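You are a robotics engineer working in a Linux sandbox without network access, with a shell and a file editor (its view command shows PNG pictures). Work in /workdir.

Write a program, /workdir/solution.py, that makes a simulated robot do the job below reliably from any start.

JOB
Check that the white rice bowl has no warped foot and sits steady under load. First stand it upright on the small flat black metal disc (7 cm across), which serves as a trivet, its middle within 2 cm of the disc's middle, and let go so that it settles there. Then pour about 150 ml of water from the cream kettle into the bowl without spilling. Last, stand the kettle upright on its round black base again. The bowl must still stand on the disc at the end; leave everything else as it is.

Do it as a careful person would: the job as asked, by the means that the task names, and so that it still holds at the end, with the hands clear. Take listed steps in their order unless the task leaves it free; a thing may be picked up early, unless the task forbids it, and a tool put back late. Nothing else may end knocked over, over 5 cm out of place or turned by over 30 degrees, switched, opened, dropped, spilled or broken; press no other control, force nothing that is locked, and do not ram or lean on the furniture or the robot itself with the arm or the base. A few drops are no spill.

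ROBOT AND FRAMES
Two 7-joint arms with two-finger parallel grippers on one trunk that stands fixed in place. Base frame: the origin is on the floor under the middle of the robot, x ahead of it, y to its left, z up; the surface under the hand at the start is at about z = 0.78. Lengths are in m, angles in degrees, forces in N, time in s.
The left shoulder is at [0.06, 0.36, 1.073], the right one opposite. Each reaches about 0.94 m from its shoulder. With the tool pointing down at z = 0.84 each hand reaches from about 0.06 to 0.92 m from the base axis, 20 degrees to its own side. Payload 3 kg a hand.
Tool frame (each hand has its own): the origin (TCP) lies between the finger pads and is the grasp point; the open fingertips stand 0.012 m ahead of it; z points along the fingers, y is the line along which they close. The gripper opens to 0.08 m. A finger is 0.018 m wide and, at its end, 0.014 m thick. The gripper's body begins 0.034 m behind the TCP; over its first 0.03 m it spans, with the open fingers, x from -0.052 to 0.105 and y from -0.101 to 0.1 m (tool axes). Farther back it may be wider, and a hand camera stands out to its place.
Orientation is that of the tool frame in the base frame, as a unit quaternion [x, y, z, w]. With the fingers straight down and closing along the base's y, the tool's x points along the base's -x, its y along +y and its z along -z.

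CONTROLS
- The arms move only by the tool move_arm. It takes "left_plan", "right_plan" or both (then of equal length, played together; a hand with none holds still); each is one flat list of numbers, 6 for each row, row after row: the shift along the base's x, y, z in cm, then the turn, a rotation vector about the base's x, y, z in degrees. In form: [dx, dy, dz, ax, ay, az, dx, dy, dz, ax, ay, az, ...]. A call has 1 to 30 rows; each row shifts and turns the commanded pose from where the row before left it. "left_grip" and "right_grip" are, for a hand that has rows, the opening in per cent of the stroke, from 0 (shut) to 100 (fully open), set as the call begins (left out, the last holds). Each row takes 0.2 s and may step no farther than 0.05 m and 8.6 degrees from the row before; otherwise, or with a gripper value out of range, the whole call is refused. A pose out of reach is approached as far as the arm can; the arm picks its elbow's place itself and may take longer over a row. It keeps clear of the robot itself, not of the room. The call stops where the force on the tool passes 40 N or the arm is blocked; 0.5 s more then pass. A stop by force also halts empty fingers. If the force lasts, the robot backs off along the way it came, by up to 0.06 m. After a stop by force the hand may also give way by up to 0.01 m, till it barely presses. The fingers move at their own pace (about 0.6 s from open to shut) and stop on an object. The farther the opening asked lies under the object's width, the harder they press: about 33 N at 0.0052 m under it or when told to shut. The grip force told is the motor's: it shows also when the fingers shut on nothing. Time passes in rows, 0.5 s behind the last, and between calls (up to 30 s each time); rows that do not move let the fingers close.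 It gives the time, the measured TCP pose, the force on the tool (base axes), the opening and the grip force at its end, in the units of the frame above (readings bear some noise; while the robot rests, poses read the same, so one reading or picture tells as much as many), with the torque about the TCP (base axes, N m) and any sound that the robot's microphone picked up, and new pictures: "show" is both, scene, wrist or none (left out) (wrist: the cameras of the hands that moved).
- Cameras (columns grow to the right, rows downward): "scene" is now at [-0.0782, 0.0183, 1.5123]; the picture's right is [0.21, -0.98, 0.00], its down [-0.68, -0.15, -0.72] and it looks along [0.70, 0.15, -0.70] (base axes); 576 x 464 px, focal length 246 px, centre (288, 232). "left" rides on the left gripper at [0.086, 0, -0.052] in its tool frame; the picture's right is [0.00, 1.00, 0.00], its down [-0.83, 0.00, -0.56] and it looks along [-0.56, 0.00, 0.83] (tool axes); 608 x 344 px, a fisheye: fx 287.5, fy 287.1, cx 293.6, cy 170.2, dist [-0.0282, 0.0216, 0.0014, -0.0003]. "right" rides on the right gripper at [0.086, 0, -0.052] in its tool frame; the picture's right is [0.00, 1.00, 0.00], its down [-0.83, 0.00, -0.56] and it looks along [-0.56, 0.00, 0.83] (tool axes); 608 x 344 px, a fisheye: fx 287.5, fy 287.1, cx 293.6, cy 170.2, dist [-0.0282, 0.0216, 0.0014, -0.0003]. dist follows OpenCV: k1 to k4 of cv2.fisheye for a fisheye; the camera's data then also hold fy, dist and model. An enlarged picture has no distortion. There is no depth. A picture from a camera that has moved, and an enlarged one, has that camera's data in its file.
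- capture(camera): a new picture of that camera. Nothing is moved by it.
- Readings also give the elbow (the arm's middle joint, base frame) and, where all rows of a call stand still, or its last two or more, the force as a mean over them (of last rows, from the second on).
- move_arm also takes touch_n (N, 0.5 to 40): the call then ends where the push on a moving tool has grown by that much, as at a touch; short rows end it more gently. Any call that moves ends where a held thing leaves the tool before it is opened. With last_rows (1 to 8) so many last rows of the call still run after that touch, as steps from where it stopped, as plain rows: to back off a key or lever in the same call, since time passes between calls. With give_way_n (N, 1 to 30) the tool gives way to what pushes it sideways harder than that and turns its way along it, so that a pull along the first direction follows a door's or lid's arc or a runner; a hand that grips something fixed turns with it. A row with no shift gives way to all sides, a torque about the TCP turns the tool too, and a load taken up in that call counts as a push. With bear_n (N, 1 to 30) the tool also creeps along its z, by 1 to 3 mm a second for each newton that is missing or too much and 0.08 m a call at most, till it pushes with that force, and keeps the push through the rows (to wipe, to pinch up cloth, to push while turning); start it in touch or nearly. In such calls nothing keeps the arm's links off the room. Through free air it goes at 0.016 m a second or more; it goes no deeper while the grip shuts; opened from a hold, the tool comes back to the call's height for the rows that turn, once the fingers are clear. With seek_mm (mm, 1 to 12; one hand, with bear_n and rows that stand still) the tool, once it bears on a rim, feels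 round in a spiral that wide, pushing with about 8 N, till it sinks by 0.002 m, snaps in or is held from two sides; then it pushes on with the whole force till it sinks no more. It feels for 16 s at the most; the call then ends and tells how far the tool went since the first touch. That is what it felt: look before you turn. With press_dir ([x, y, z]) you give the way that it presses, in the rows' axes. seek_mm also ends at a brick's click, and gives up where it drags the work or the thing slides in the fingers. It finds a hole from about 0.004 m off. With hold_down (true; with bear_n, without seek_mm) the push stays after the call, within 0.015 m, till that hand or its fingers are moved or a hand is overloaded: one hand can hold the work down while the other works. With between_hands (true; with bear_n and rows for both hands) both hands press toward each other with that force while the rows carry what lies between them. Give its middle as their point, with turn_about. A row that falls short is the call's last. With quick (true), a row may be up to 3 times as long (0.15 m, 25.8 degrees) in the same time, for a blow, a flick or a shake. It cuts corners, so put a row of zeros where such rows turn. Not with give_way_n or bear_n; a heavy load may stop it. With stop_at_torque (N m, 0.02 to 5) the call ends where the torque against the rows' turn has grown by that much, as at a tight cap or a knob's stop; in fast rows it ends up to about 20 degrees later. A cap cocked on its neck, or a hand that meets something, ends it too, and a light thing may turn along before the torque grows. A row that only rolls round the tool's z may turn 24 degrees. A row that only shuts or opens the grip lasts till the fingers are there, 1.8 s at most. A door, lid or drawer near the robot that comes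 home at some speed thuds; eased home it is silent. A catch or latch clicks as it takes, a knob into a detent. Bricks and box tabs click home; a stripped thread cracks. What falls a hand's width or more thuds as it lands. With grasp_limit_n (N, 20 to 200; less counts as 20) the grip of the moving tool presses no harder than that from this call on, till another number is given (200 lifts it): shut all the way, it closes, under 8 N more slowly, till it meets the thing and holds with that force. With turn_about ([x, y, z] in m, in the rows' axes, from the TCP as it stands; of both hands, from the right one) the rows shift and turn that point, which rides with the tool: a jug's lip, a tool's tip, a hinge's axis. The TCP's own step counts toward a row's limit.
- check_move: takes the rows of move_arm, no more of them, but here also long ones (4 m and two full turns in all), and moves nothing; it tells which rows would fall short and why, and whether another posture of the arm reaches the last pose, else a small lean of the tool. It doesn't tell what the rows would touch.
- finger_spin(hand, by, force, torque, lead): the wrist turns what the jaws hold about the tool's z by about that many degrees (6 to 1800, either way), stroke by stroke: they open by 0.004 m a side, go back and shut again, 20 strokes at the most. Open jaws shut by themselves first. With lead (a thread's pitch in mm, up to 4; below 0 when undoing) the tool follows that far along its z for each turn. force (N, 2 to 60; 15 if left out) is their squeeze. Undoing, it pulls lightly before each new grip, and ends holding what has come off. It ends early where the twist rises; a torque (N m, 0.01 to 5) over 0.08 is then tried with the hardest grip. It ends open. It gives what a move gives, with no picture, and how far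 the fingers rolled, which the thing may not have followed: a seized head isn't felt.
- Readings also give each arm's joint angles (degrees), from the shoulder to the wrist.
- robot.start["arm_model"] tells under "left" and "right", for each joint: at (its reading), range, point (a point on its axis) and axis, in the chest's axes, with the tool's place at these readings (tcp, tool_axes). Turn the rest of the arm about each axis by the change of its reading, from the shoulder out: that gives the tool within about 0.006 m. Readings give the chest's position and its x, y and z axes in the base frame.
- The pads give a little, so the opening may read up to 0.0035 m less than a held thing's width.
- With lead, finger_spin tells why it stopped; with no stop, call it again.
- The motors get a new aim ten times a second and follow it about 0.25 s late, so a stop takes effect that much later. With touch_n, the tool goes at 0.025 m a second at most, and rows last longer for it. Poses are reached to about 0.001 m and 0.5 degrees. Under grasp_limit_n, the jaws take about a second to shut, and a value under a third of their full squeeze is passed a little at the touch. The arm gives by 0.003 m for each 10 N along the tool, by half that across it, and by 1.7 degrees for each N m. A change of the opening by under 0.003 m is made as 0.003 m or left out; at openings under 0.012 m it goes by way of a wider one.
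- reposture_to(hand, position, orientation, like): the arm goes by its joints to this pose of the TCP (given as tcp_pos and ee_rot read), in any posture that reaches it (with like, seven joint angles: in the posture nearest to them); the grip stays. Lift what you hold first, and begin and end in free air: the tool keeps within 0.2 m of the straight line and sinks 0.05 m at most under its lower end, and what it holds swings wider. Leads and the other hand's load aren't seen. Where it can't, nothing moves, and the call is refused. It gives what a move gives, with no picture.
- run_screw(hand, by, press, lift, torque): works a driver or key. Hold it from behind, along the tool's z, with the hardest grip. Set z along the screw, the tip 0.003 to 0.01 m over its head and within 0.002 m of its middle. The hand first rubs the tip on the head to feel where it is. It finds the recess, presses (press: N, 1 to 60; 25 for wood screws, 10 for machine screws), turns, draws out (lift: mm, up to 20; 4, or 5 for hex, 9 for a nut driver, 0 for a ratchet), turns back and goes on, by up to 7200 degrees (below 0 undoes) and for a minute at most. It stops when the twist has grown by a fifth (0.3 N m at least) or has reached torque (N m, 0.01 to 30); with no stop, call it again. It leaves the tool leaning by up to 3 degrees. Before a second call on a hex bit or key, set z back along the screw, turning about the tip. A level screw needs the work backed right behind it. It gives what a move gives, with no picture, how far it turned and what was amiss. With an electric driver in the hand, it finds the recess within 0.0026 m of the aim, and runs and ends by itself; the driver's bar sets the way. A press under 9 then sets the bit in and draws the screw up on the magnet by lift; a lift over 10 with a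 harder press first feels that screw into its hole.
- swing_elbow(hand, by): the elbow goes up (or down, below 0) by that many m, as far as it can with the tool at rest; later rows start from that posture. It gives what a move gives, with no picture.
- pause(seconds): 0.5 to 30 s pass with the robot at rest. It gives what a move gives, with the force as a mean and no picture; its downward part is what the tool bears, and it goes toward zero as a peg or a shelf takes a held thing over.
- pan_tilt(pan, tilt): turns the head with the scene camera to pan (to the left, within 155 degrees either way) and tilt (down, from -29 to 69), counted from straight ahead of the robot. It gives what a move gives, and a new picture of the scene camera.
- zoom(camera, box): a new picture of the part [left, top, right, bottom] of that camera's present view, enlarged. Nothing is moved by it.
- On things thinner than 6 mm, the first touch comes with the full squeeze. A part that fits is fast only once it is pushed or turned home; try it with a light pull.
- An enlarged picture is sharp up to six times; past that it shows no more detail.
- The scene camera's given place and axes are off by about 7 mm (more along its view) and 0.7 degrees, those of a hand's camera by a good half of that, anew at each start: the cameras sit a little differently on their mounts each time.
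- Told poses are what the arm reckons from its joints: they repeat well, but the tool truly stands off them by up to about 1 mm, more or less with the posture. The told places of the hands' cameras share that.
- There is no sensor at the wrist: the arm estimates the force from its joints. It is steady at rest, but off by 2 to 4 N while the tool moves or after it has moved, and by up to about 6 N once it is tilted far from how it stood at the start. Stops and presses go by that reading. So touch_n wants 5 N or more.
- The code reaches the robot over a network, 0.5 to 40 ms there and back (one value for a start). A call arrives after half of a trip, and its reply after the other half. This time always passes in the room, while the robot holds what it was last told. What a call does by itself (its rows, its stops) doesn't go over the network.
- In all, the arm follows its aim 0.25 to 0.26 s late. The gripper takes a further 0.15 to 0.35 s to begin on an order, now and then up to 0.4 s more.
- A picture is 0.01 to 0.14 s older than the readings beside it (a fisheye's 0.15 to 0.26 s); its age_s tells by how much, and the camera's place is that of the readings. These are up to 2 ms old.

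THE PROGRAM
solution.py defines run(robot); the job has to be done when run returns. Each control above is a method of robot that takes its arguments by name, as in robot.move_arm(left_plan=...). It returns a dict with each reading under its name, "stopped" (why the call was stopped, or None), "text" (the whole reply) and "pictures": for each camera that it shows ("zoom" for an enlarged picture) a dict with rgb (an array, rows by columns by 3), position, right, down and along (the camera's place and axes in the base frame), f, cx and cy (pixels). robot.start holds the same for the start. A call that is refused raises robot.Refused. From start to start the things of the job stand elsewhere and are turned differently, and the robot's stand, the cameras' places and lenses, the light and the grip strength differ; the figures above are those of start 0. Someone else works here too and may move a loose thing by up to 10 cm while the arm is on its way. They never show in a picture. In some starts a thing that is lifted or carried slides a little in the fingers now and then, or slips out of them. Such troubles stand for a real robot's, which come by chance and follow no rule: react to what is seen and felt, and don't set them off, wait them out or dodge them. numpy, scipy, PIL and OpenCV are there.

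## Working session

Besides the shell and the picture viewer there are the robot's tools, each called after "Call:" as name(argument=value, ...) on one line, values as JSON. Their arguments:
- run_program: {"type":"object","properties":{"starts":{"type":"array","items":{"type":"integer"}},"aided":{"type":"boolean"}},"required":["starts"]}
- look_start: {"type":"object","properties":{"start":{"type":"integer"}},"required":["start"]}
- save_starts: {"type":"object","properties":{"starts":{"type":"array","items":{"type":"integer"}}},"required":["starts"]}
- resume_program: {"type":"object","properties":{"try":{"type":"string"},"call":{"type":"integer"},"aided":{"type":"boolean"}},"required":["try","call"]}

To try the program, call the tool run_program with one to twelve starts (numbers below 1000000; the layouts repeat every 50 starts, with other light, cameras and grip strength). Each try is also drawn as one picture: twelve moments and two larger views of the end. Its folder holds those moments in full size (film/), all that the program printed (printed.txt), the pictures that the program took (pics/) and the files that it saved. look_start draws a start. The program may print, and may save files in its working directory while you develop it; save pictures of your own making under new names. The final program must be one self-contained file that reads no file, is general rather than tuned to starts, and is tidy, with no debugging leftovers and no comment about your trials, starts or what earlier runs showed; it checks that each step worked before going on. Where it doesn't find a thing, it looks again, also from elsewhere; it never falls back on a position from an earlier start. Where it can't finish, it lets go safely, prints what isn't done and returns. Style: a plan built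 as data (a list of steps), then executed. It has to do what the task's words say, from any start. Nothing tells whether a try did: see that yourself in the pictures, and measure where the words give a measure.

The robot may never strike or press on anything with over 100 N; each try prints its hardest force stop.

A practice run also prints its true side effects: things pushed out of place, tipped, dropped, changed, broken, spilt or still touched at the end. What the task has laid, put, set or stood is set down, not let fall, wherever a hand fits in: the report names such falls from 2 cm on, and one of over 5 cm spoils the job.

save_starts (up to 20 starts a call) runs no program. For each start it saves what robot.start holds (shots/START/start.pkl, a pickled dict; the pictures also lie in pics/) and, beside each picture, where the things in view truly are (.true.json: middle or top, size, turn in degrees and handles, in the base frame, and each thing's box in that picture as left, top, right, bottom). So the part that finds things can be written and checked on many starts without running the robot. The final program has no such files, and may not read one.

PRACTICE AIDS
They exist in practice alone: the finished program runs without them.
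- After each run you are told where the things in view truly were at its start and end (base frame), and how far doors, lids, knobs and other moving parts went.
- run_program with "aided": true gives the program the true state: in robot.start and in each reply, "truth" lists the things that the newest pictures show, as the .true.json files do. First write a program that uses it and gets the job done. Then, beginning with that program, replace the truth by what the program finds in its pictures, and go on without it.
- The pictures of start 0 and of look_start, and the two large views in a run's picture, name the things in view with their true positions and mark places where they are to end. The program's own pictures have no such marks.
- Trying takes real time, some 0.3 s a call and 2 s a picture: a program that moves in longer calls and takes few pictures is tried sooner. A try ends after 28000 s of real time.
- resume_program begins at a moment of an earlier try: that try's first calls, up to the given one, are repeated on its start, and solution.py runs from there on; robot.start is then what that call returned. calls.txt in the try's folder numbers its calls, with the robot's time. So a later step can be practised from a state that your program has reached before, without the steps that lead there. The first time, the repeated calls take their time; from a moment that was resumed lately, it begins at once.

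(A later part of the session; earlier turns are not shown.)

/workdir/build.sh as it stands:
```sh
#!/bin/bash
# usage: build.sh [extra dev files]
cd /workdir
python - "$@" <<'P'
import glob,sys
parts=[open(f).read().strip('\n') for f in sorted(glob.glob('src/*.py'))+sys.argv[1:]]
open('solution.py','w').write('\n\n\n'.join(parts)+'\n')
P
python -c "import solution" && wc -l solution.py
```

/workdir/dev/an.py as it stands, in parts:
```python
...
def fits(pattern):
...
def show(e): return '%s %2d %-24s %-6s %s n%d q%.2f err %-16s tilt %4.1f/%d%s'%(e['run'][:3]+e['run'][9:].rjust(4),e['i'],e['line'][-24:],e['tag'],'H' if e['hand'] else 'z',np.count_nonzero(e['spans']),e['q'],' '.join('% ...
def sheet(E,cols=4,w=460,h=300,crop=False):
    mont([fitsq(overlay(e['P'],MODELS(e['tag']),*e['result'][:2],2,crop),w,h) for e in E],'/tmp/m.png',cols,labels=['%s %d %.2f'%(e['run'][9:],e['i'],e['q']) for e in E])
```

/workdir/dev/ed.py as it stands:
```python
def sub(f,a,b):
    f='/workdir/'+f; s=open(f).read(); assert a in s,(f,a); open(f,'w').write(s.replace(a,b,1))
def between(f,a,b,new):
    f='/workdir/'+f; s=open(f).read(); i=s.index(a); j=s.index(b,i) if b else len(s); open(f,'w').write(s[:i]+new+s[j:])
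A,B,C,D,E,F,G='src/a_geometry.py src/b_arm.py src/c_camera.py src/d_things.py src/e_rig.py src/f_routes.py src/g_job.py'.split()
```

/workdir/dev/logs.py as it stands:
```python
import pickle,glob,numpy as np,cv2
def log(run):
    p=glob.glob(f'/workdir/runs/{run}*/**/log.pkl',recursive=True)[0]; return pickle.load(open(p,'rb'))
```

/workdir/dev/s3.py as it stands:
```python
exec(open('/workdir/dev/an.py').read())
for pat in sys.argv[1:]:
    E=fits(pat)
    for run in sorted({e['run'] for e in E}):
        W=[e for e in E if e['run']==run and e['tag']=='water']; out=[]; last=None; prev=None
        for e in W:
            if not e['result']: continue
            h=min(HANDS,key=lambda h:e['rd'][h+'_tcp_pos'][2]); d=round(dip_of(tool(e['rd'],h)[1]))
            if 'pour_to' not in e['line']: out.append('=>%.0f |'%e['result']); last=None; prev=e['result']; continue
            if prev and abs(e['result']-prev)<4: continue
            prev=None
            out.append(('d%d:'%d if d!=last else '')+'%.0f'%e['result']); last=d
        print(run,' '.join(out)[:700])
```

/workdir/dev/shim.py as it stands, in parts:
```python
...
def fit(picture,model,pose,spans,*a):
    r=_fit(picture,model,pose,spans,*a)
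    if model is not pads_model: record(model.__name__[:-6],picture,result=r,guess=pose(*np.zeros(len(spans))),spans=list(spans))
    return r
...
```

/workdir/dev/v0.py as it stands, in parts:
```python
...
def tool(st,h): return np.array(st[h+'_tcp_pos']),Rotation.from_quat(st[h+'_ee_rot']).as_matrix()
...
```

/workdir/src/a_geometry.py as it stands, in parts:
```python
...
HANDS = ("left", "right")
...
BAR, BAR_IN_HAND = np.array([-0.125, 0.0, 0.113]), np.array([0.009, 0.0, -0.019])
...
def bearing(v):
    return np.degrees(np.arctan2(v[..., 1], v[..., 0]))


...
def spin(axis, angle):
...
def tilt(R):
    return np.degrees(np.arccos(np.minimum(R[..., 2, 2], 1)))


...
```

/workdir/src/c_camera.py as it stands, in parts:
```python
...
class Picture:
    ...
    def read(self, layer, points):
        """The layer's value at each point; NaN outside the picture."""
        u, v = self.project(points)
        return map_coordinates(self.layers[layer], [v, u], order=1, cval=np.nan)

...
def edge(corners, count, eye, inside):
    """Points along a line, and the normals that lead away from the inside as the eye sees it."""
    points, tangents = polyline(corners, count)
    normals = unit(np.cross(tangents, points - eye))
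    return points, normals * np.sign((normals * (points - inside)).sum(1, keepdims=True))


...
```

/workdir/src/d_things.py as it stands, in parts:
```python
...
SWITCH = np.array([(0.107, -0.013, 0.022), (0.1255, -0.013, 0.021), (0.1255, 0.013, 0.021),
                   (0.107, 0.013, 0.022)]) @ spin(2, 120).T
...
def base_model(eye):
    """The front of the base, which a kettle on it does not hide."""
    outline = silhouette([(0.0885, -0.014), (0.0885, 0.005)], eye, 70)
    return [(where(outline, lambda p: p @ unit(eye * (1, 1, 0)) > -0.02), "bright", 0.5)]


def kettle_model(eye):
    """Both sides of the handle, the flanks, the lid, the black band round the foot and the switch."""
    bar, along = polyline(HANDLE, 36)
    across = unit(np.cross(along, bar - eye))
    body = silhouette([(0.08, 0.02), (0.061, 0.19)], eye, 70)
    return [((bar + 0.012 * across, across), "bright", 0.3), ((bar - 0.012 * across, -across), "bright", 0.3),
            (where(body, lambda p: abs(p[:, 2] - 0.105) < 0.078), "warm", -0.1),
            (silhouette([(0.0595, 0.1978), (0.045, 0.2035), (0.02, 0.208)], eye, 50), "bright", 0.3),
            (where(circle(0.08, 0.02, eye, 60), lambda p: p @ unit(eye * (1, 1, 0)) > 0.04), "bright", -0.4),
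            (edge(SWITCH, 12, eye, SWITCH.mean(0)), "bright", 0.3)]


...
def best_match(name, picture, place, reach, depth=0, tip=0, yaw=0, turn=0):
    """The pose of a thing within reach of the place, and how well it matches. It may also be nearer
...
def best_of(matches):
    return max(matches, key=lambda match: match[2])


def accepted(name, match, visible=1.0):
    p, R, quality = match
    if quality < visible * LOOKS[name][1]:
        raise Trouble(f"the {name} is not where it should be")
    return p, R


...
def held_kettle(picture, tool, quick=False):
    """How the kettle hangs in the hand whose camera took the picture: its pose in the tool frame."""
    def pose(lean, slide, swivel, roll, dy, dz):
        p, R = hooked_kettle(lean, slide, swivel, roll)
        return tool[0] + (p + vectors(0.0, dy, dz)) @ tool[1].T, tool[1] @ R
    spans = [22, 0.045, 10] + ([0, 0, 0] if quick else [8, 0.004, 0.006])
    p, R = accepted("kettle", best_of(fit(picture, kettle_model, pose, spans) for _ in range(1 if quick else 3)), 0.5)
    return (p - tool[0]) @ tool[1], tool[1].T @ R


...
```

View /tmp/m.png

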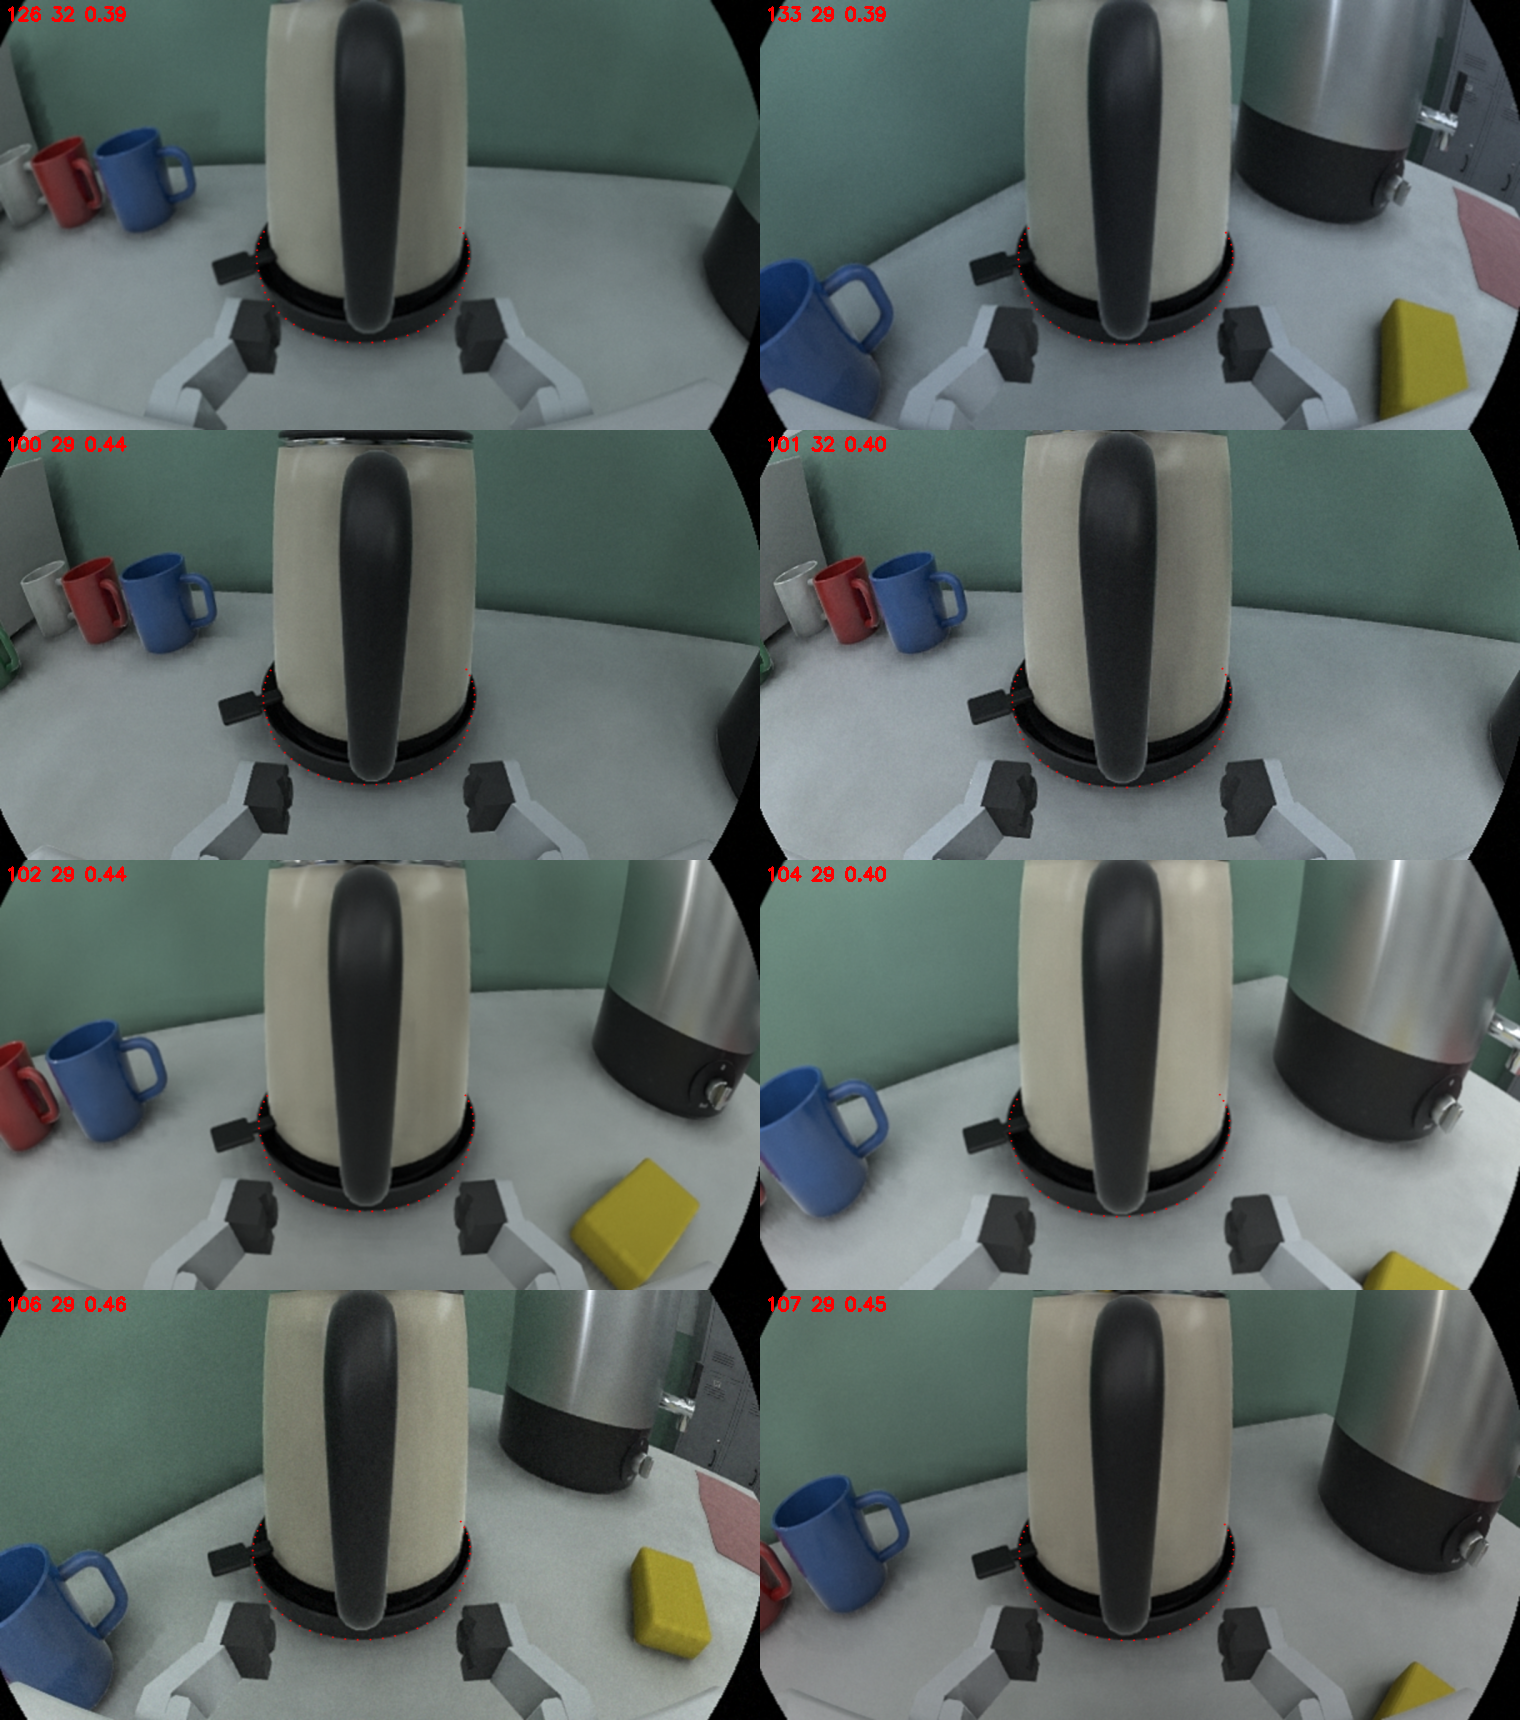

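```bash
cd /workdir && export OMP_NUM_THREADS=1 && sed -i 's/silhouette(\[(0.0885, -0.014), (0.0885, 0.005)\]/silhouette([(0.09, -0.016), (0.09, 0.005)]/' src/d_things.py && cat > /tmp/v.py <<'E'
exec(open('/workdir/dev/an.py').read())
for pat in ('027','028','030','033'):
    E=fits(pat)
    for run in sorted({e['run'] for e in E}):
        B=[e for e in E if e['run']==run and e['tag']=='base' and e['hand'] and e['line']=='lift_kettle']
        if not B: continue
        b=B[0]; F=spin(2,bearing(b['true']-b['eye'])); p,R,q=best_match('base',b['P'],b['guess'][0],0.03)
        print(run[9:],np.round(1000*((p-b['true'])@F)[:2],1),'q %.2f'%q,end='; ')
E
cat dev/v0.py | head -5; python /tmp/v.py; ./build.sh dev/shim.py
```

```text
import sys,pickle,glob,time; sys.path.insert(0,'/workdir/dev')
exec('\n\n'.join(open(f).read() for f in sorted(glob.glob('/workdir/src/*.py'))))
from layouts import layout
from mont import mont
from logs import log
126 [-0.1  0.6] q 0.44; 133 [0.5 2.3] q 0.46; 100 [-0.9  0.5] q 0.51; 101 [-0.7  0.4] q 0.49; 102 [-0.6  3.2] q 0.50; 104 [-0.2 -1.5] q 0.46; 106 [-1.5 -0.8] q 0.49; 107 [ 0.  -0.2] q 0.55; 108 [1.5 0. ] q 0.44; 105 [ 1.5 -0.8] q 0.53; 109 [-1.9  1.8] q 0.45; 113 [1.2 3.5] q 0.51; 121 [-2.1 -0.3] q 0.55; 125 [-0.4  0.4] q 0.52; 137 [ 1.8 -0.1] q 0.49; 109 [-1.6  2. ] q 0.46; 126 [-0.2  0.7] q 0.43; 1267 solution.py
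```

Call:
run_program(starts=[121,105,109,110,118], aided=true)

```text
start 121: the program ran to its end; ended at 419 s after 268 calls; force stops 0; side effects: none; picture: runs/034_start121/film.png
truly, at the start (base frame, m): rice bowl middle [0.638, -0.031, 0.812], turned -56.0 degrees; burner cap middle [0.419, -0.148, 0.788], turned -13.0 degrees; kettle middle [0.79, -0.299, 0.894], turned -90.0 degrees; urn tap lever middle [0.535, -0.56, 0.953], turned to 0.0 degrees (shut 0.0, open 60.0); sponge middle [0.53, -0.3, 0.795]; urn heat dial middle [0.582, -0.5, 0.831], turned to 180.0 degrees (shut 180.0, open 0.0); urn lid middle [0.691, -0.56, 1.187], turned -90.0 degrees; kettle switch middle [0.693, -0.323, 0.818], turned to -0.0 degrees (shut 0.0, open 14.0); tea towel middle [0.371, -0.603, 0.781], its own corners [[0.291, -0.45, 0.782], [0.289, -0.746, 0.781], [0.442, -0.753, 0.781], [0.444, -0.457, 0.782]], 100% lying open; kettle lid middle [0.791, -0.271, 0.995], turned to -0.0 degrees (shut 0.0, open 82.0); urn middle [0.665, -0.56, 0.975], turned -90.0 degrees; tea table right drawer middle [0.416, -0.48, 0.666], slid to 0.0 (shut 0.0, open 0.32)
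truly, at the end (base frame, m): rice bowl middle [0.418, -0.156, 0.828], turned -96.0 degrees; burner cap middle [0.419, -0.148, 0.788], turned -13.0 degrees; kettle middle [0.78, -0.245, 0.894], turned 123.0 degrees; urn lid middle [0.691, -0.56, 1.187], turned -90.0 degrees; urn tap lever middle [0.535, -0.56, 0.953], turned to 0.0 degrees (shut 0.0, open 60.0); microwave power dial middle [0.59, 0.547, 0.974], turned to 180.0 degrees (shut 0.0, open 180.0)
truly, parts that move: urn tap lever turns from 0 (shut) to 60 (open) degrees: 0 at the start, 0 to 0 on the way, 0 at the end; urn heat dial turns from 180 (shut) to 0 (open) degrees: 180 at the start, 180 to 180 on the way, 180 at the end; kettle switch turns from 0 (shut) to 14 (open) degrees: -0 at the start, -0 to -0 on the way, 0 at the end; kettle lid turns from 0 (shut) to 82 (open) degrees: -0 at the start, -0 to 3 on the way, -0 at the end; tea table right drawer slides from 0 (shut) to 320 (open) mm: 0 at the start, 0 to 0 on the way, 0 at the end; microwave power dial turns from 0 (shut) to 180 (open) degrees: 180 at the start, 180 to 180 on the way, 180 at the end
seat touch [-6.1]; Done: the bowl stands on the disc with about 151 ml, the kettle on its base.
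end t 418.7 calls 268

start 105: the program ran to its end; ended at 323 s after 247 calls; force stops 0; side effects: none; picture: runs/034_start105/film.png
truly, at the start (base frame, m): rice bowl middle [0.612, 0.222, 0.812], turned 79.0 degrees; burner cap middle [0.433, 0.04, 0.788], turned -162.0 degrees; kettle middle [0.84, -0.279, 0.894], turned -90.0 degrees; mug middle [0.763, 0.236, 0.828], turned -80.0 degrees; sponge middle [0.58, -0.3, 0.795]; kettle lid middle [0.841, -0.251, 0.995], turned to -0.0 degrees (shut 0.0, open 82.0); microwave power dial middle [0.64, 0.547, 0.974], turned to 180.0 degrees (shut 0.0, open 180.0); kettle switch middle [0.743, -0.303, 0.818], turned to -0.0 degrees (shut 0.0, open 14.0); microwave timer dial middle [0.64, 0.547, 0.877], turned to -0.0 degrees (shut 0.0, open 300.0); mug middle [0.899, 0.235, 0.828], turned -92.0 degrees; urn tap lever middle [0.585, -0.56, 0.953], turned to 0.0 degrees (shut 0.0, open 60.0); mug middle [0.896, 0.111, 0.828], turned -103.0 degrees; urn heat dial middle [0.632, -0.5, 0.831], turned to 180.0 degrees (shut 180.0, open 0.0); kettle base middle [0.84, -0.248, 0.791], turned -90.0 degrees
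truly, at the end (base frame, m): rice bowl middle [0.428, 0.044, 0.828], turned 42.0 degrees; burner cap middle [0.433, 0.04, 0.788], turned -162.0 degrees; kettle middle [0.824, -0.224, 0.894], turned 126.0 degrees; urn tap lever middle [0.585, -0.56, 0.953], turned to 0.0 degrees (shut 0.0, open 60.0); urn lid middle [0.741, -0.56, 1.187], turned -90.0 degrees; microwave power dial middle [0.64, 0.547, 0.974], turned to 180.0 degrees (shut 0.0, open 180.0)
truly, parts that move: kettle lid turns from 0 (shut) to 82 (open) degrees: -0 at the start, -0 to 2.7 on the way, -0 at the end; microwave power dial turns from 0 (shut) to 180 (open) degrees: 180 at the start, 180 to 180 on the way, 180 at the end; kettle switch turns from 0 (shut) to 14 (open) degrees: -0 at the start, -0 to -0 on the way, 0 at the end; microwave timer dial turns from 0 (shut) to 300 (open) degrees: -0 at the start, -0 to -0 on the way, -0 at the end; urn tap lever turns from 0 (shut) to 60 (open) degrees: 0 at the start, 0 to 0 on the way, 0 at the end; urn heat dial turns from 180 (shut) to 0 (open) degrees: 180 at the start, 180 to 180 on the way, 180 at the end; lunch box lid turns from 0 (shut) to 105 (open) degrees: -0 at the start, -0 to -0 on the way, -0 at the end
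seat touch [3.4]; Done: the bowl stands on the disc with about 147 ml, the kettle on its base.
end t 322.9 calls 247

start 109: the program ran to its end; ended at 266 s after 160 calls; force stops 0; side effects: none; picture: runs/034_start109/film.png
truly, at the start (base frame, m): rice bowl middle [0.775, 0.202, 0.812], turned 99.0 degrees; burner cap middle [0.363, 0.291, 0.788], turned 91.0 degrees; kettle middle [0.88, -0.123, 0.894], turned -90.0 degrees; kettle lid middle [0.881, -0.095, 0.995], turned to -0.0 degrees (shut 0.0, open 82.0); kettle switch middle [0.783, -0.147, 0.818], turned to -0.0 degrees (shut 0.0, open 14.0); sponge middle [0.53, -0.25, 0.795]; microwave power dial middle [0.59, 0.597, 0.974], turned to 180.0 degrees (shut 0.0, open 180.0); urn lid middle [0.691, -0.51, 1.187], turned -90.0 degrees; kettle base middle [0.88, -0.092, 0.791], turned -90.0 degrees; microwave timer dial middle [0.59, 0.597, 0.877], turned to -0.0 degrees (shut 0.0, open 300.0); urn tap lever middle [0.535, -0.51, 0.953], turned to 0.0 degrees (shut 0.0, open 60.0); urn heat dial middle [0.582, -0.45, 0.831], turned to 180.0 degrees (shut 180.0, open 0.0)
truly, at the end (base frame, m): rice bowl middle [0.368, 0.29, 0.828], turned 170.0 degrees; burner cap middle [0.363, 0.291, 0.788], turned 90.0 degrees; kettle middle [0.847, -0.091, 0.894], turned -176.0 degrees; urn lid middle [0.691, -0.51, 1.187], turned -90.0 degrees; urn tap lever middle [0.535, -0.51, 0.953], turned to 0.0 degrees (shut 0.0, open 60.0); microwave power dial middle [0.59, 0.597, 0.974], turned to 180.0 degrees (shut 0.0, open 180.0)
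truly, parts that move: kettle lid turns from 0 (shut) to 82 (open) degrees: -0 at the start, -0 to 2.7 on the way, -0 at the end; kettle switch turns from 0 (shut) to 14 (open) degrees: -0 at the start, -0 to -0 on the way, 0 at the end; microwave power dial turns from 0 (shut) to 180 (open) degrees: 180 at the start, 180 to 180 on the way, 180 at the end; microwave timer dial turns from 0 (shut) to 300 (open) degrees: -0 at the start, -0 to -0 on the way, -0 at the end; urn tap lever turns from 0 (shut) to 60 (open) degrees: 0 at the start, 0 to 0 on the way, 0 at the end; urn heat dial turns from 180 (shut) to 0 (open) degrees: 180 at the start, 180 to 180 on the way, 180 at the end
seat touch [-8.4]; Done: the bowl stands on the disc with about 144 ml, the kettle on its base.
end t 265.7 calls 160

start 110: the program ran to its end; ended at 339 s after 235 calls; force stops 0; side effects: none; picture: runs/034_start110/film.png
truly, at the start (base frame, m): rice bowl middle [0.669, -0.053, 0.812], turned 39.0 degrees; burner cap middle [0.421, -0.044, 0.788], turned 74.0 degrees; kettle middle [0.88, -0.223, 0.894], turned -90.0 degrees; microwave power dial middle [0.59, 0.497, 0.974], turned to 180.0 degrees (shut 0.0, open 180.0); urn tap lever middle [0.535, -0.61, 0.953], turned to 0.0 degrees (shut 0.0, open 60.0); sponge middle [0.53, -0.35, 0.795]; urn lid middle [0.691, -0.61, 1.187], turned -90.0 degrees; mug middle [0.803, 0.292, 0.828], turned -80.0 degrees; microwave timer dial middle [0.59, 0.497, 0.877], turned to -0.0 degrees (shut 0.0, open 300.0)
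truly, at the end (base frame, m): rice bowl middle [0.416, -0.054, 0.828], turned 22.0 degrees; kettle middle [0.861, -0.171, 0.894], turned 127.0 degrees; urn lid middle [0.691, -0.61, 1.187], turned -90.0 degrees; urn tap lever middle [0.535, -0.61, 0.953], turned to 0.0 degrees (shut 0.0, open 60.0); microwave power dial middle [0.59, 0.497, 0.974], turned to 180.0 degrees (shut 0.0, open 180.0)
truly, parts that move: microwave power dial turns from 0 (shut) to 180 (open) degrees: 180 at the start, 180 to 180 on the way, 180 at the end; urn tap lever turns from 0 (shut) to 60 (open) degrees: 0 at the start, 0 to 0 on the way, 0 at the end; microwave timer dial turns from 0 (shut) to 300 (open) degrees: -0 at the start, -0 to -0 on the way, -0 at the end; kettle switch turns from 0 (shut) to 14 (open) degrees: -0 at the start, -0 to -0 on the way, 0 at the end; kettle lid turns from 0 (shut) to 82 (open) degrees: -0 at the start, -0 to 2.4 on the way, -0 at the end
seat touch [-1.4]; Done: the bowl stands on the disc with about 145 ml, the kettle on its base.
end t 339.0 calls 235

start 118: the program ran to its end; ended at 344 s after 226 calls; force stops 0; side effects: none; picture: runs/034_start118/film.png
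truly, at the start (base frame, m): rice bowl middle [0.643, 0.044, 0.812], turned 35.0 degrees; burner cap middle [0.402, -0.124, 0.788], turned 101.0 degrees; kettle middle [0.84, -0.295, 0.894], turned -90.0 degrees; urn tap lever middle [0.585, -0.56, 0.953], turned to 0.0 degrees (shut 0.0, open 60.0); mug middle [0.763, 0.22, 0.828], turned -80.0 degrees; sponge middle [0.58, -0.3, 0.795]; urn heat dial middle [0.632, -0.5, 0.831], turned to 180.0 degrees (shut 180.0, open 0.0); kettle lid middle [0.841, -0.267, 0.995], turned to -0.0 degrees (shut 0.0, open 82.0); microwave power dial middle [0.64, 0.547, 0.974], turned to 180.0 degrees (shut 0.0, open 180.0); kettle switch middle [0.743, -0.319, 0.818], turned to -0.0 degrees (shut 0.0, open 14.0); mug middle [0.899, 0.219, 0.828], turned -92.0 degrees; mug middle [0.896, 0.095, 0.828], turned -103.0 degrees; urn middle [0.715, -0.56, 0.975], turned -90.0 degrees; microwave timer dial middle [0.64, 0.547, 0.877], turned to -0.0 degrees (shut 0.0, open 300.0); tea towel middle [0.421, -0.603, 0.781], its own corners [[0.341, -0.45, 0.782], [0.339, -0.746, 0.781], [0.492, -0.753, 0.781], [0.494, -0.457, 0.782]], 100% lying open; mug middle [0.901, -0.031, 0.828], turned -86.0 degrees
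truly, at the end (base frame, m): rice bowl middle [0.397, -0.121, 0.828], turned 3.0 degrees; burner cap middle [0.402, -0.124, 0.788], turned 101.0 degrees; kettle middle [0.822, -0.239, 0.894], turned 128.0 degrees; urn tap lever middle [0.585, -0.56, 0.953], turned to 0.0 degrees (shut 0.0, open 60.0); urn lid middle [0.741, -0.56, 1.187], turned -90.0 degrees; microwave power dial middle [0.64, 0.547, 0.974], turned to 180.0 degrees (shut 0.0, open 180.0)
truly, parts that move: urn tap lever turns from 0 (shut) to 60 (open) degrees: 0 at the start, 0 to 0 on the way, 0 at the end; urn heat dial turns from 180 (shut) to 0 (open) degrees: 180 at the start, 180 to 180 on the way, 180 at the end; kettle lid turns from 0 (shut) to 82 (open) degrees: -0 at the start, -0 to 2.4 on the way, -0 at the end; microwave power dial turns from 0 (shut) to 180 (open) degrees: 180 at the start, 180 to 180 on the way, 180 at the end; kettle switch turns from 0 (shut) to 14 (open) degrees: -0 at the start, -0 to -0 on the way, 0 at the end; microwave timer dial turns from 0 (shut) to 300 (open) degrees: -0 at the start, -0 to -0 on the way, -0 at the end
seat touch [-6.6]; Done: the bowl stands on the disc with about 147 ml, the kettle on its base.
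end t 344.0 calls 226
```

```bash
cd /workdir && export OMP_NUM_THREADS=1 && python dev/s2.py 034 | cut -c1-260; python dev/s3.py 034
```

```text
034_start105 bowl 6mm/5° kettle 4mm/0° z0.894 onset d81/77 114,117,125,138 d85 => 128 ; 157,159,159,162 d93 => 147 | b:l k:l-53 t:r-38 k:l-53 kq0.37
034_start109 bowl 5mm/5° kettle 4mm/0° z0.894 onset d82/77 120,125,123,133 d87 => 144 | b:l k:l2 t:r-38 k:l1 kq0.34
034_start110 bowl 11mm/3° kettle 5mm/0° z0.894 onset d81/76 123,127,131,135 d94 => 123 ; 147,146,151,159 d95 => 145 | b:r k:l-50 t:r-38 t:r-12 k:l-52 kq0.31
    034 110 42 lift_kettle              base   z n3 q0.39 err   -1   -2    0   tilt  0.0/0
    034 110 49 carry_kettle/kettle_foot kettle H n6 q0.47 err   -3    2   -9   tilt 23.3/28 yaw 0.7
    034 110 50 carry_kettle/kettle_foot kettle H n6 q0.48 err   -3    3  -10   tilt 23.0/28 yaw 0.8
    034 110 51 carry_kettle/kettle_foot kettle H n6 q0.47 err   -3    2   -9   tilt 23.3/28 yaw 0.7
    034 110 145 lower_kettle/kettle_foot kettle H n6 q0.51 err   -1   -0  -10   tilt  4.8/9 yaw 0.9
    034 110 146 lower_kettle/kettle_foot kettle H n6 q0.51 err   -1   -0  -10   tilt  4.6/9 yaw 1.0
    034 110 147 lower_kettle/kettle_foot kettle H n6 q0.51 err   -1   -0  -10   tilt  4.7/9 yaw 1.0
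034_start118 bowl 6mm/3° kettle 1mm/0° z0.894 onset d82/77 118,119,118,134 d83 => 119 ; 157,157,160,162 d87 => 147 | b:l k:r-53 t:r-38 t:r7 k:r-51 kq0.27
    034 118 44 ft_kettle/look_at_kettle kettle H n3 q0.50 err    3   -8    0   tilt  0.0/0 yaw -0.2
    034 118 143 rn_kettle/look_at_kettle kettle H n3 q0.54 err    4   -8    0   tilt  0.0/0 yaw 0.2
034_start121 bowl 8mm/5° kettle 5mm/0° z0.894 onset d81/75 127,128,128,135 d94 => 127 ; 152,156,159,163 d94 => 151 | b:r k:l-55 t:r-38 t:r-38 t:r-6 k:l-53 kq0.21
    034 121 11 place_bowl/over_disc     bowl   H n4 q0.23 err    6    7    3   tilt  7.6/1
    034 121 61 carry_kettle/tip         kettle H n3 q0.23 err   -1   -1    2   tilt 40.4/43 yaw 1.2
034_start105 d81:54 72 81 88 97 99 d82:110 110 112 112 d83:113 118 115 d84:114 117 d85:125 138 =>128 | d83:145 142 d84:128 147 d85:145 145 d86:145 145 146 146 d87:147 133 d88:147 149 150 148 d89:134 147 149 151 d90:149 137 d91:134 151 151 d92:135 153 151 d93:152 156 157 159 159 162 =>147 |
034_start109 d82:29 d84:59 72 84 89 100 106 110 111 d85:119 120 120 d86:120 125 123 d87:133 =>144 |
034_start110 d81:24 d83:38 44 d85:55 60 d87:61 63 d88:62 67 d90:65 65 d92:68 72 d93:80 96 101 106 109 d94:112 118 123 127 131 135 =>123 | d94:138 145 145 147 146 d95:151 159 =>145 |
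034_start118 d82:45 62 74 84 91 97 99 d83:108 118 118 119 118 134 =>119 | d86:135 136 137 d87:140 147 154 157 157 160 162 =>147 |
034_start121 d81:24 d83:36 47 d85:55 59 d87:63 61 d89:66 66 d90:84 85 d92:86 92 91 102 d93:106 116 119 121 125 126 127 128 d94:128 135 =>127 | d93:140 140 d94:126 d93:142 d94:145 152 156 159 163 =>151 |
```

View /workdir/runs/034_start121/film.png

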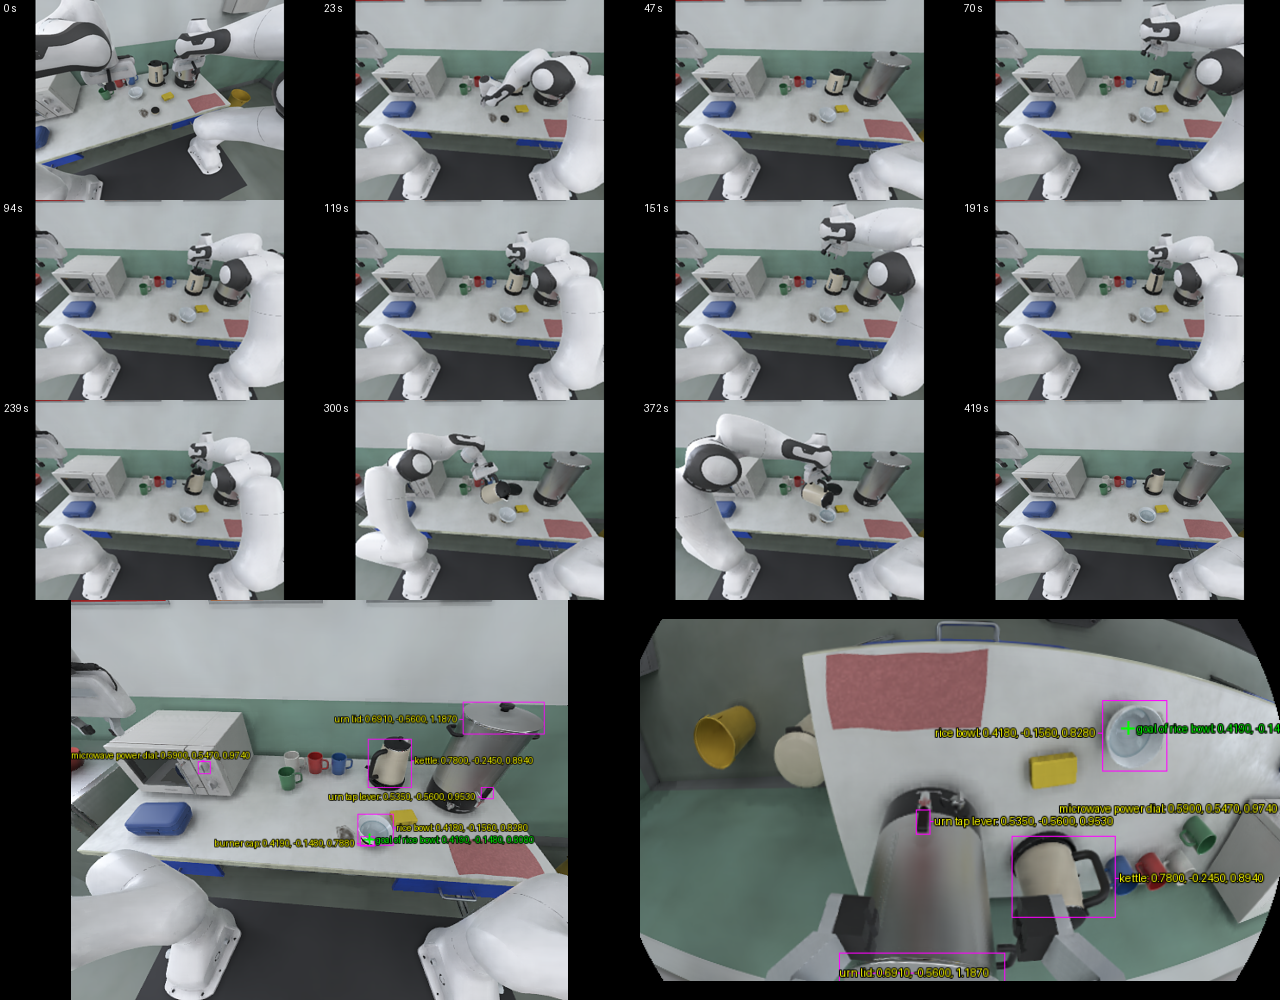

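```bash
cd /workdir && export OMP_NUM_THREADS=1 && cat > /tmp/v.py <<'E'
exec(open('/workdir/dev/an.py').read())
E=fits('034')
g=lambda r,i:next(e for e in E if e['run'].endswith(r) and e['i']==i)
lo=lambda r:min([e for e in E if e['run'].endswith(r) and 'pour_to' in e['line'] and 'q' in e],key=lambda e:e['q'])
L=[g('110',48),g('110',49),g('121',11),g('121',61),lo('121'),lo('118')]
for e in L: print(show(e))
for e in E:
    if e['run'].endswith('110') and e['tag']=='kettle' and 'kettle_foot' in e['line']: print(show(e),e['rd']['left_opening'])
sheet(L,cols=2,w=800,h=452)
E
python /tmp/v.py
```

```text
034 110 48 lift_kettle/kettle_foot  kettle H n6 q0.54 err    1    1    1   tilt  2.6/2 yaw -0.9
034 110 49 carry_kettle/kettle_foot kettle H n6 q0.47 err   -3    2   -9   tilt 23.3/28 yaw 0.7
034 121 11 place_bowl/over_disc     bowl   H n4 q0.23 err    6    7    3   tilt  7.6/1
034 121 61 carry_kettle/tip         kettle H n3 q0.23 err   -1   -1    2   tilt 40.4/43 yaw 1.2
034 121 129 pour/pour_to/tip         kettle H n3 q0.21 err   -4   -4   -3   tilt 79.4/76 yaw -6.7
034 118 73 pour/pour_to/tip         kettle H n3 q0.27 err   -1  -10    2   tilt 73.7/73 yaw 0.4
034 110 46 lift_kettle/kettle_foot  kettle H n6 q0.54 err    1    1    1   tilt  2.6/2 yaw -0.9 0.0
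034 110 47 lift_kettle/kettle_foot  kettle H n6 q0.53 err    1    1    1   tilt  2.7/2 yaw -1.0 0.0
034 110 48 lift_kettle/kettle_foot  kettle H n6 q0.54 err    1    1    1   tilt  2.6/2 yaw -0.9 0.0
034 110 49 carry_kettle/kettle_foot kettle H n6 q0.47 err   -3    2   -9   tilt 23.3/28 yaw 0.7 0.0
034 110 50 carry_kettle/kettle_foot kettle H n6 q0.48 err   -3    3  -10   tilt 23.0/28 yaw 0.8 0.0
034 110 51 carry_kettle/kettle_foot kettle H n6 q0.47 err   -3    2   -9   tilt 23.3/28 yaw 0.7 0.0
034 110 110 pour/kettle_foot         kettle H n6 q0.48 err   -1   -3   -2   tilt 75.3/74 yaw -6.2 0.0
034 110 111 pour/kettle_foot         kettle H n6 q0.48 err   -1   -3   -2   tilt 75.3/74 yaw -6.2 0.0
034 110 112 pour/kettle_foot         kettle H n6 q0.48 err   -1   -3   -2   tilt 75.3/74 yaw -6.2 0.0
034 110 140 pour/kettle_foot         kettle H n6 q0.50 err   -2   -3   -2   tilt 72.6/72 yaw -0.9 0.0
034 110 141 pour/kettle_foot         kettle H n6 q0.50 err   -2   -3   -2   tilt 72.7/72 yaw -0.9 0.0
034 110 142 pour/kettle_foot         kettle H n6 q0.50 err   -2   -3   -2   tilt 72.6/72 yaw -0.9 0.0
034 110 145 lower_kettle/kettle_foot kettle H n6 q0.51 err   -1   -0  -10   tilt  4.8/9 yaw 0.9 0.0
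034 110 146 lower_kettle/kettle_foot kettle H n6 q0.51 err   -1   -0  -10   tilt  4.6/9 yaw 1.0 0.0
034 110 147 lower_kettle/kettle_foot kettle H n6 q0.51 err   -1   -0  -10   tilt  4.7/9 yaw 1.0 0.0
034 110 148 lower_kettle/kettle_foot kettle H n6 q0.54 err    0    1    1   tilt  6.3/5 yaw -0.1 0.0
034 110 149 lower_kettle/kettle_foot kettle H n6 q0.54 err    0    1    2   tilt  6.4/5 yaw -0.1 0.0
034 110 150 lower_kettle/kettle_foot kettle H n6 q0.54 err    0    1    1   tilt  6.3/5 yaw -0.1 0.0
```

View /tmp/m.png

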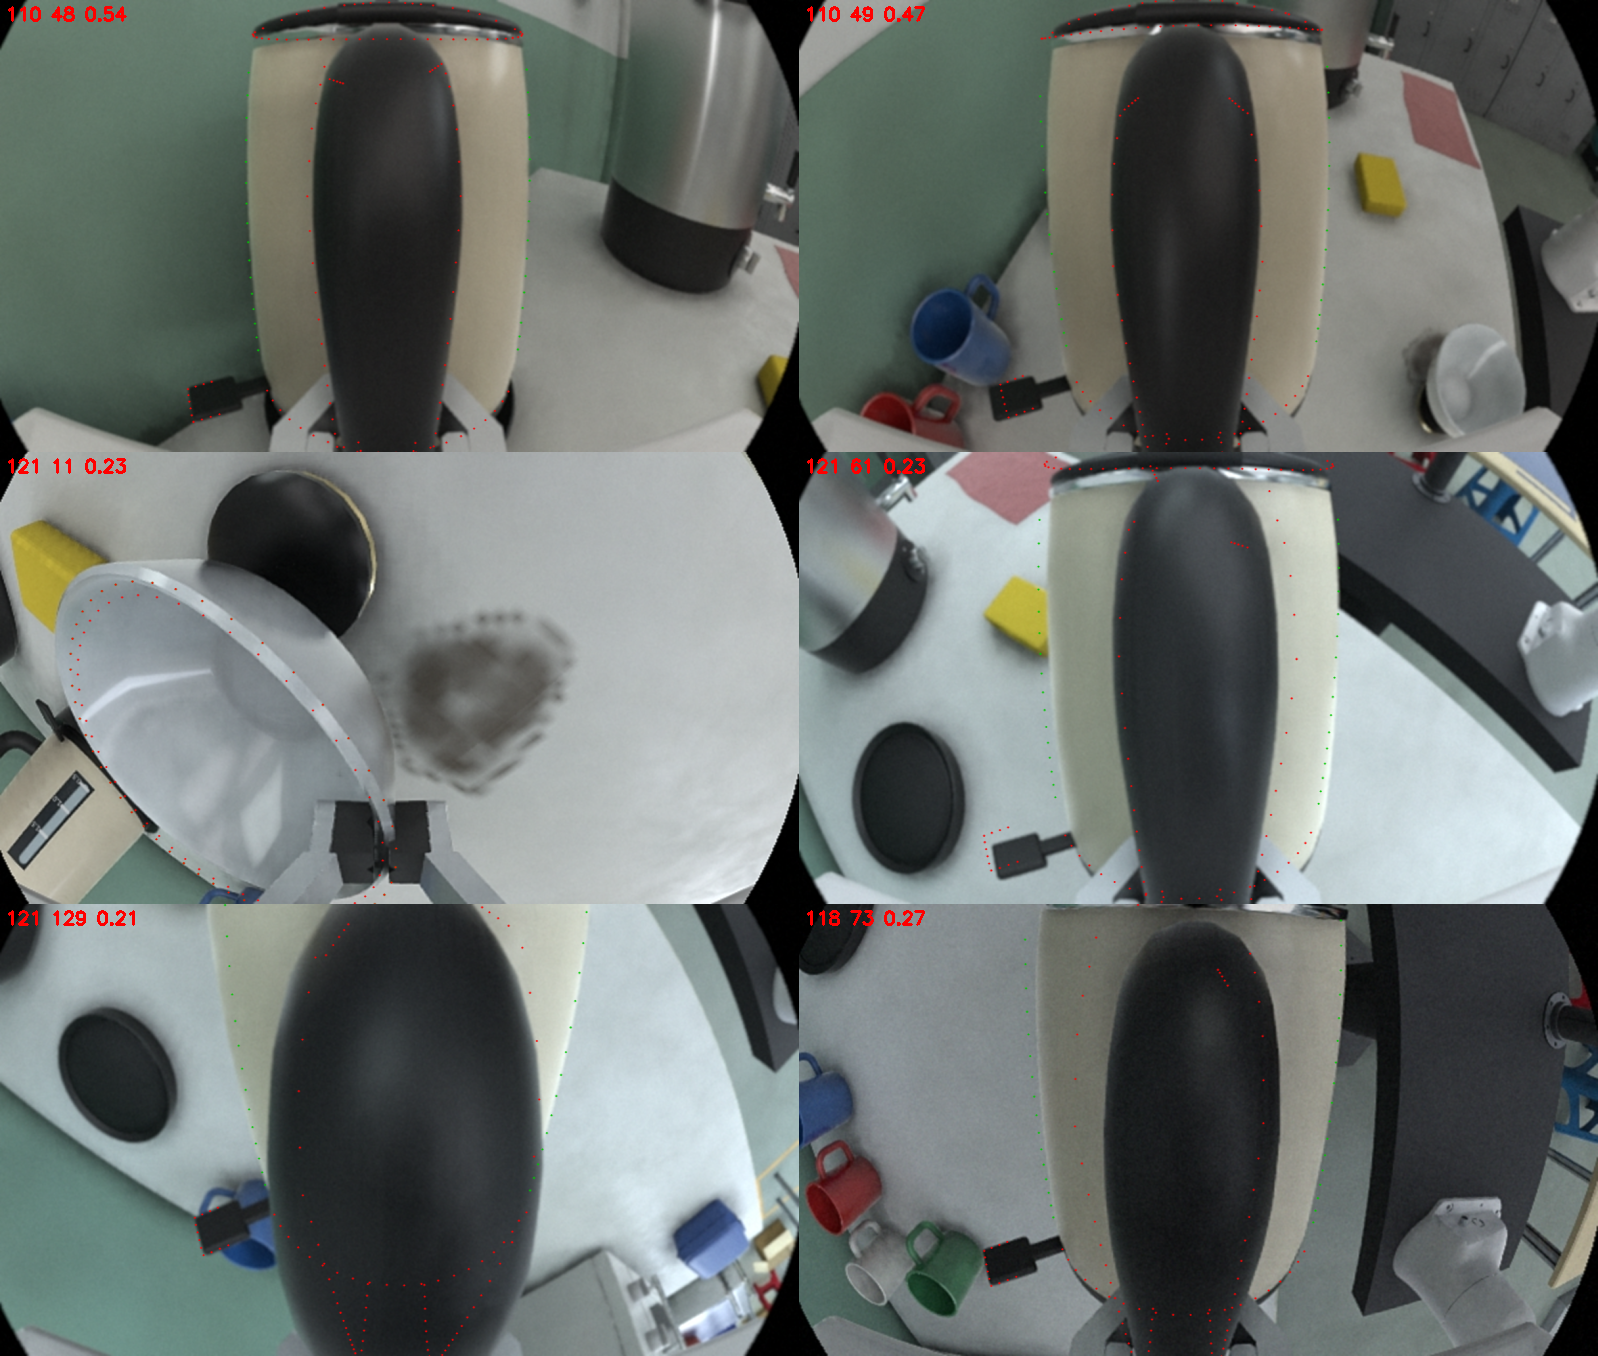

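```bash
cd /workdir && export OMP_NUM_THREADS=1 && cat > dev/k1.py <<'E'
exec(open('/workdir/dev/an.py').read())
N=int(sys.argv[1]); _km=kettle_model
def kettle_model(eye): return _km(eye)[:-1]+[(edge(SWITCH, N, eye, SWITCH.mean(0)), "bright", 0.3)]
out=[]
for pat in sys.argv[2:]:
    seen=set()
    for e in fits(pat):
        if e['tag']!='kettle' or 'kettle_foot' not in e['line'] or (e['run'],e['call']) in seen or 'pour' in e['line']: continue
        seen.add((e['run'],e['call'])); h=min(HANDS,key=lambda h:np.linalg.norm(np.array(e['rd'][h+'_tcp_pos'])-e['eye'])); T=tool(e['rd'],h)
        p,R=held_kettle(e['P'],T); R=T[1]@R; p=T[0]+T[1]@p; t=e['T']['kettle']
        err=p+R@BAR-np.array(t['handles'][0]); d=tilt(R)-t['tilt']; out.append([*np.abs(err)*1000,abs(d)])
        if np.abs(err).max()>0.005 or abs(d)>2.5: print(N,e['run'],e['i'],e['line'][-24:],np.round(1000*err),'%.1f/%d'%(tilt(R),t['tilt']))
out=np.array(out); print(N,len(out),out.mean(0).round(2),np.percentile(out,90,0).round(1))
E
(python dev/k1.py 12 030 034 028_start10[0-4] > /tmp/a & python dev/k1.py 30 030 034 028_start10[0-4] > /tmp/b; wait); cat /tmp/a /tmp/b
```

```text
12 030_start109 97 lower_kettle/kettle_foot [3. 2. 5.] 7.3/4
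12 030_start109 100 lower_kettle/kettle_foot [2. 2. 6.] 0.4/3
12 030_start113 38 lift_kettle/kettle_foot [ 1.  1. -2.] 2.5/0
12 030_start113 41 carry_kettle/kettle_foot [-4. -2. -5.] 24.6/28
12 030_start113 99 lower_kettle/kettle_foot [ 2.  1. -3.] 0.4/3
12 030_start121 81 lift_kettle/kettle_foot [ 1. -1.  7.] 4.2/2
12 030_start121 84 carry_kettle/kettle_foot [ 5. -4. 17.] 36.2/28
12 034_start110 49 carry_kettle/kettle_foot [ -3.   3. -10.] 23.0/28
12 034_start110 145 lower_kettle/kettle_foot [ -1.  -0. -10.] 4.8/9
12 034_start118 137 lower_kettle/kettle_foot [ 2. -5.  5.] 6.8/5
12 028_start101 34 carry_kettle/kettle_foot [ 1. -3. -4.] 25.4/29
12 028_start102 31 carry_kettle/kettle_foot [-5.  0. -4.] 25.7/29
12 028_start104 31 carry_kettle/kettle_foot [-5.  0. -1.] 22.0/25
12 60 [1.13 1.4  2.7  1.48] [3.1 2.9 5.  3.3]
30 030_start109 97 lower_kettle/kettle_foot [3. 1. 4.] 6.9/4
30 030_start113 41 carry_kettle/kettle_foot [-6. -4. -4.] 24.6/28
30 030_start121 81 lift_kettle/kettle_foot [ 1. -1.  7.] 4.3/2
30 030_start125 40 lift_kettle/kettle_foot [-1. -1.  5.] 2.7/1
30 034_start110 145 lower_kettle/kettle_foot [-2.  1. -8.] 5.3/9
30 028_start101 34 carry_kettle/kettle_foot [ 1. -6. -3.] 25.5/29
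30 028_start102 31 carry_kettle/kettle_foot [-5.  0. -4.] 25.7/29
30 028_start104 31 carry_kettle/kettle_foot [-5.  0. -1.] 22.1/25
30 60 [1.04 1.48 2.16 1.21] [2.4 3.2 4.3 2.5]
```

```bash
cd /workdir && cat > /tmp/e.py <<'E'
exec(open('dev/ed.py').read())
sub(D,'edge(SWITCH, 12,','edge(SWITCH, 30,')
sub(D,'''    p, R = accepted("kettle", best_of(fit(picture, kettle_model, pose, spans) for _ in range(1 if quick else 3)), 0.5)
''','''    match = best_of(fit(picture, kettle_model, pose, spans) for _ in range(1 if quick else 3))
    p, R = accepted("kettle", match, 0.35 if quick else 0.5)
''')
E
python /tmp/e.py && ./build.sh dev/shim.py
```

```text
1268 solution.py
```

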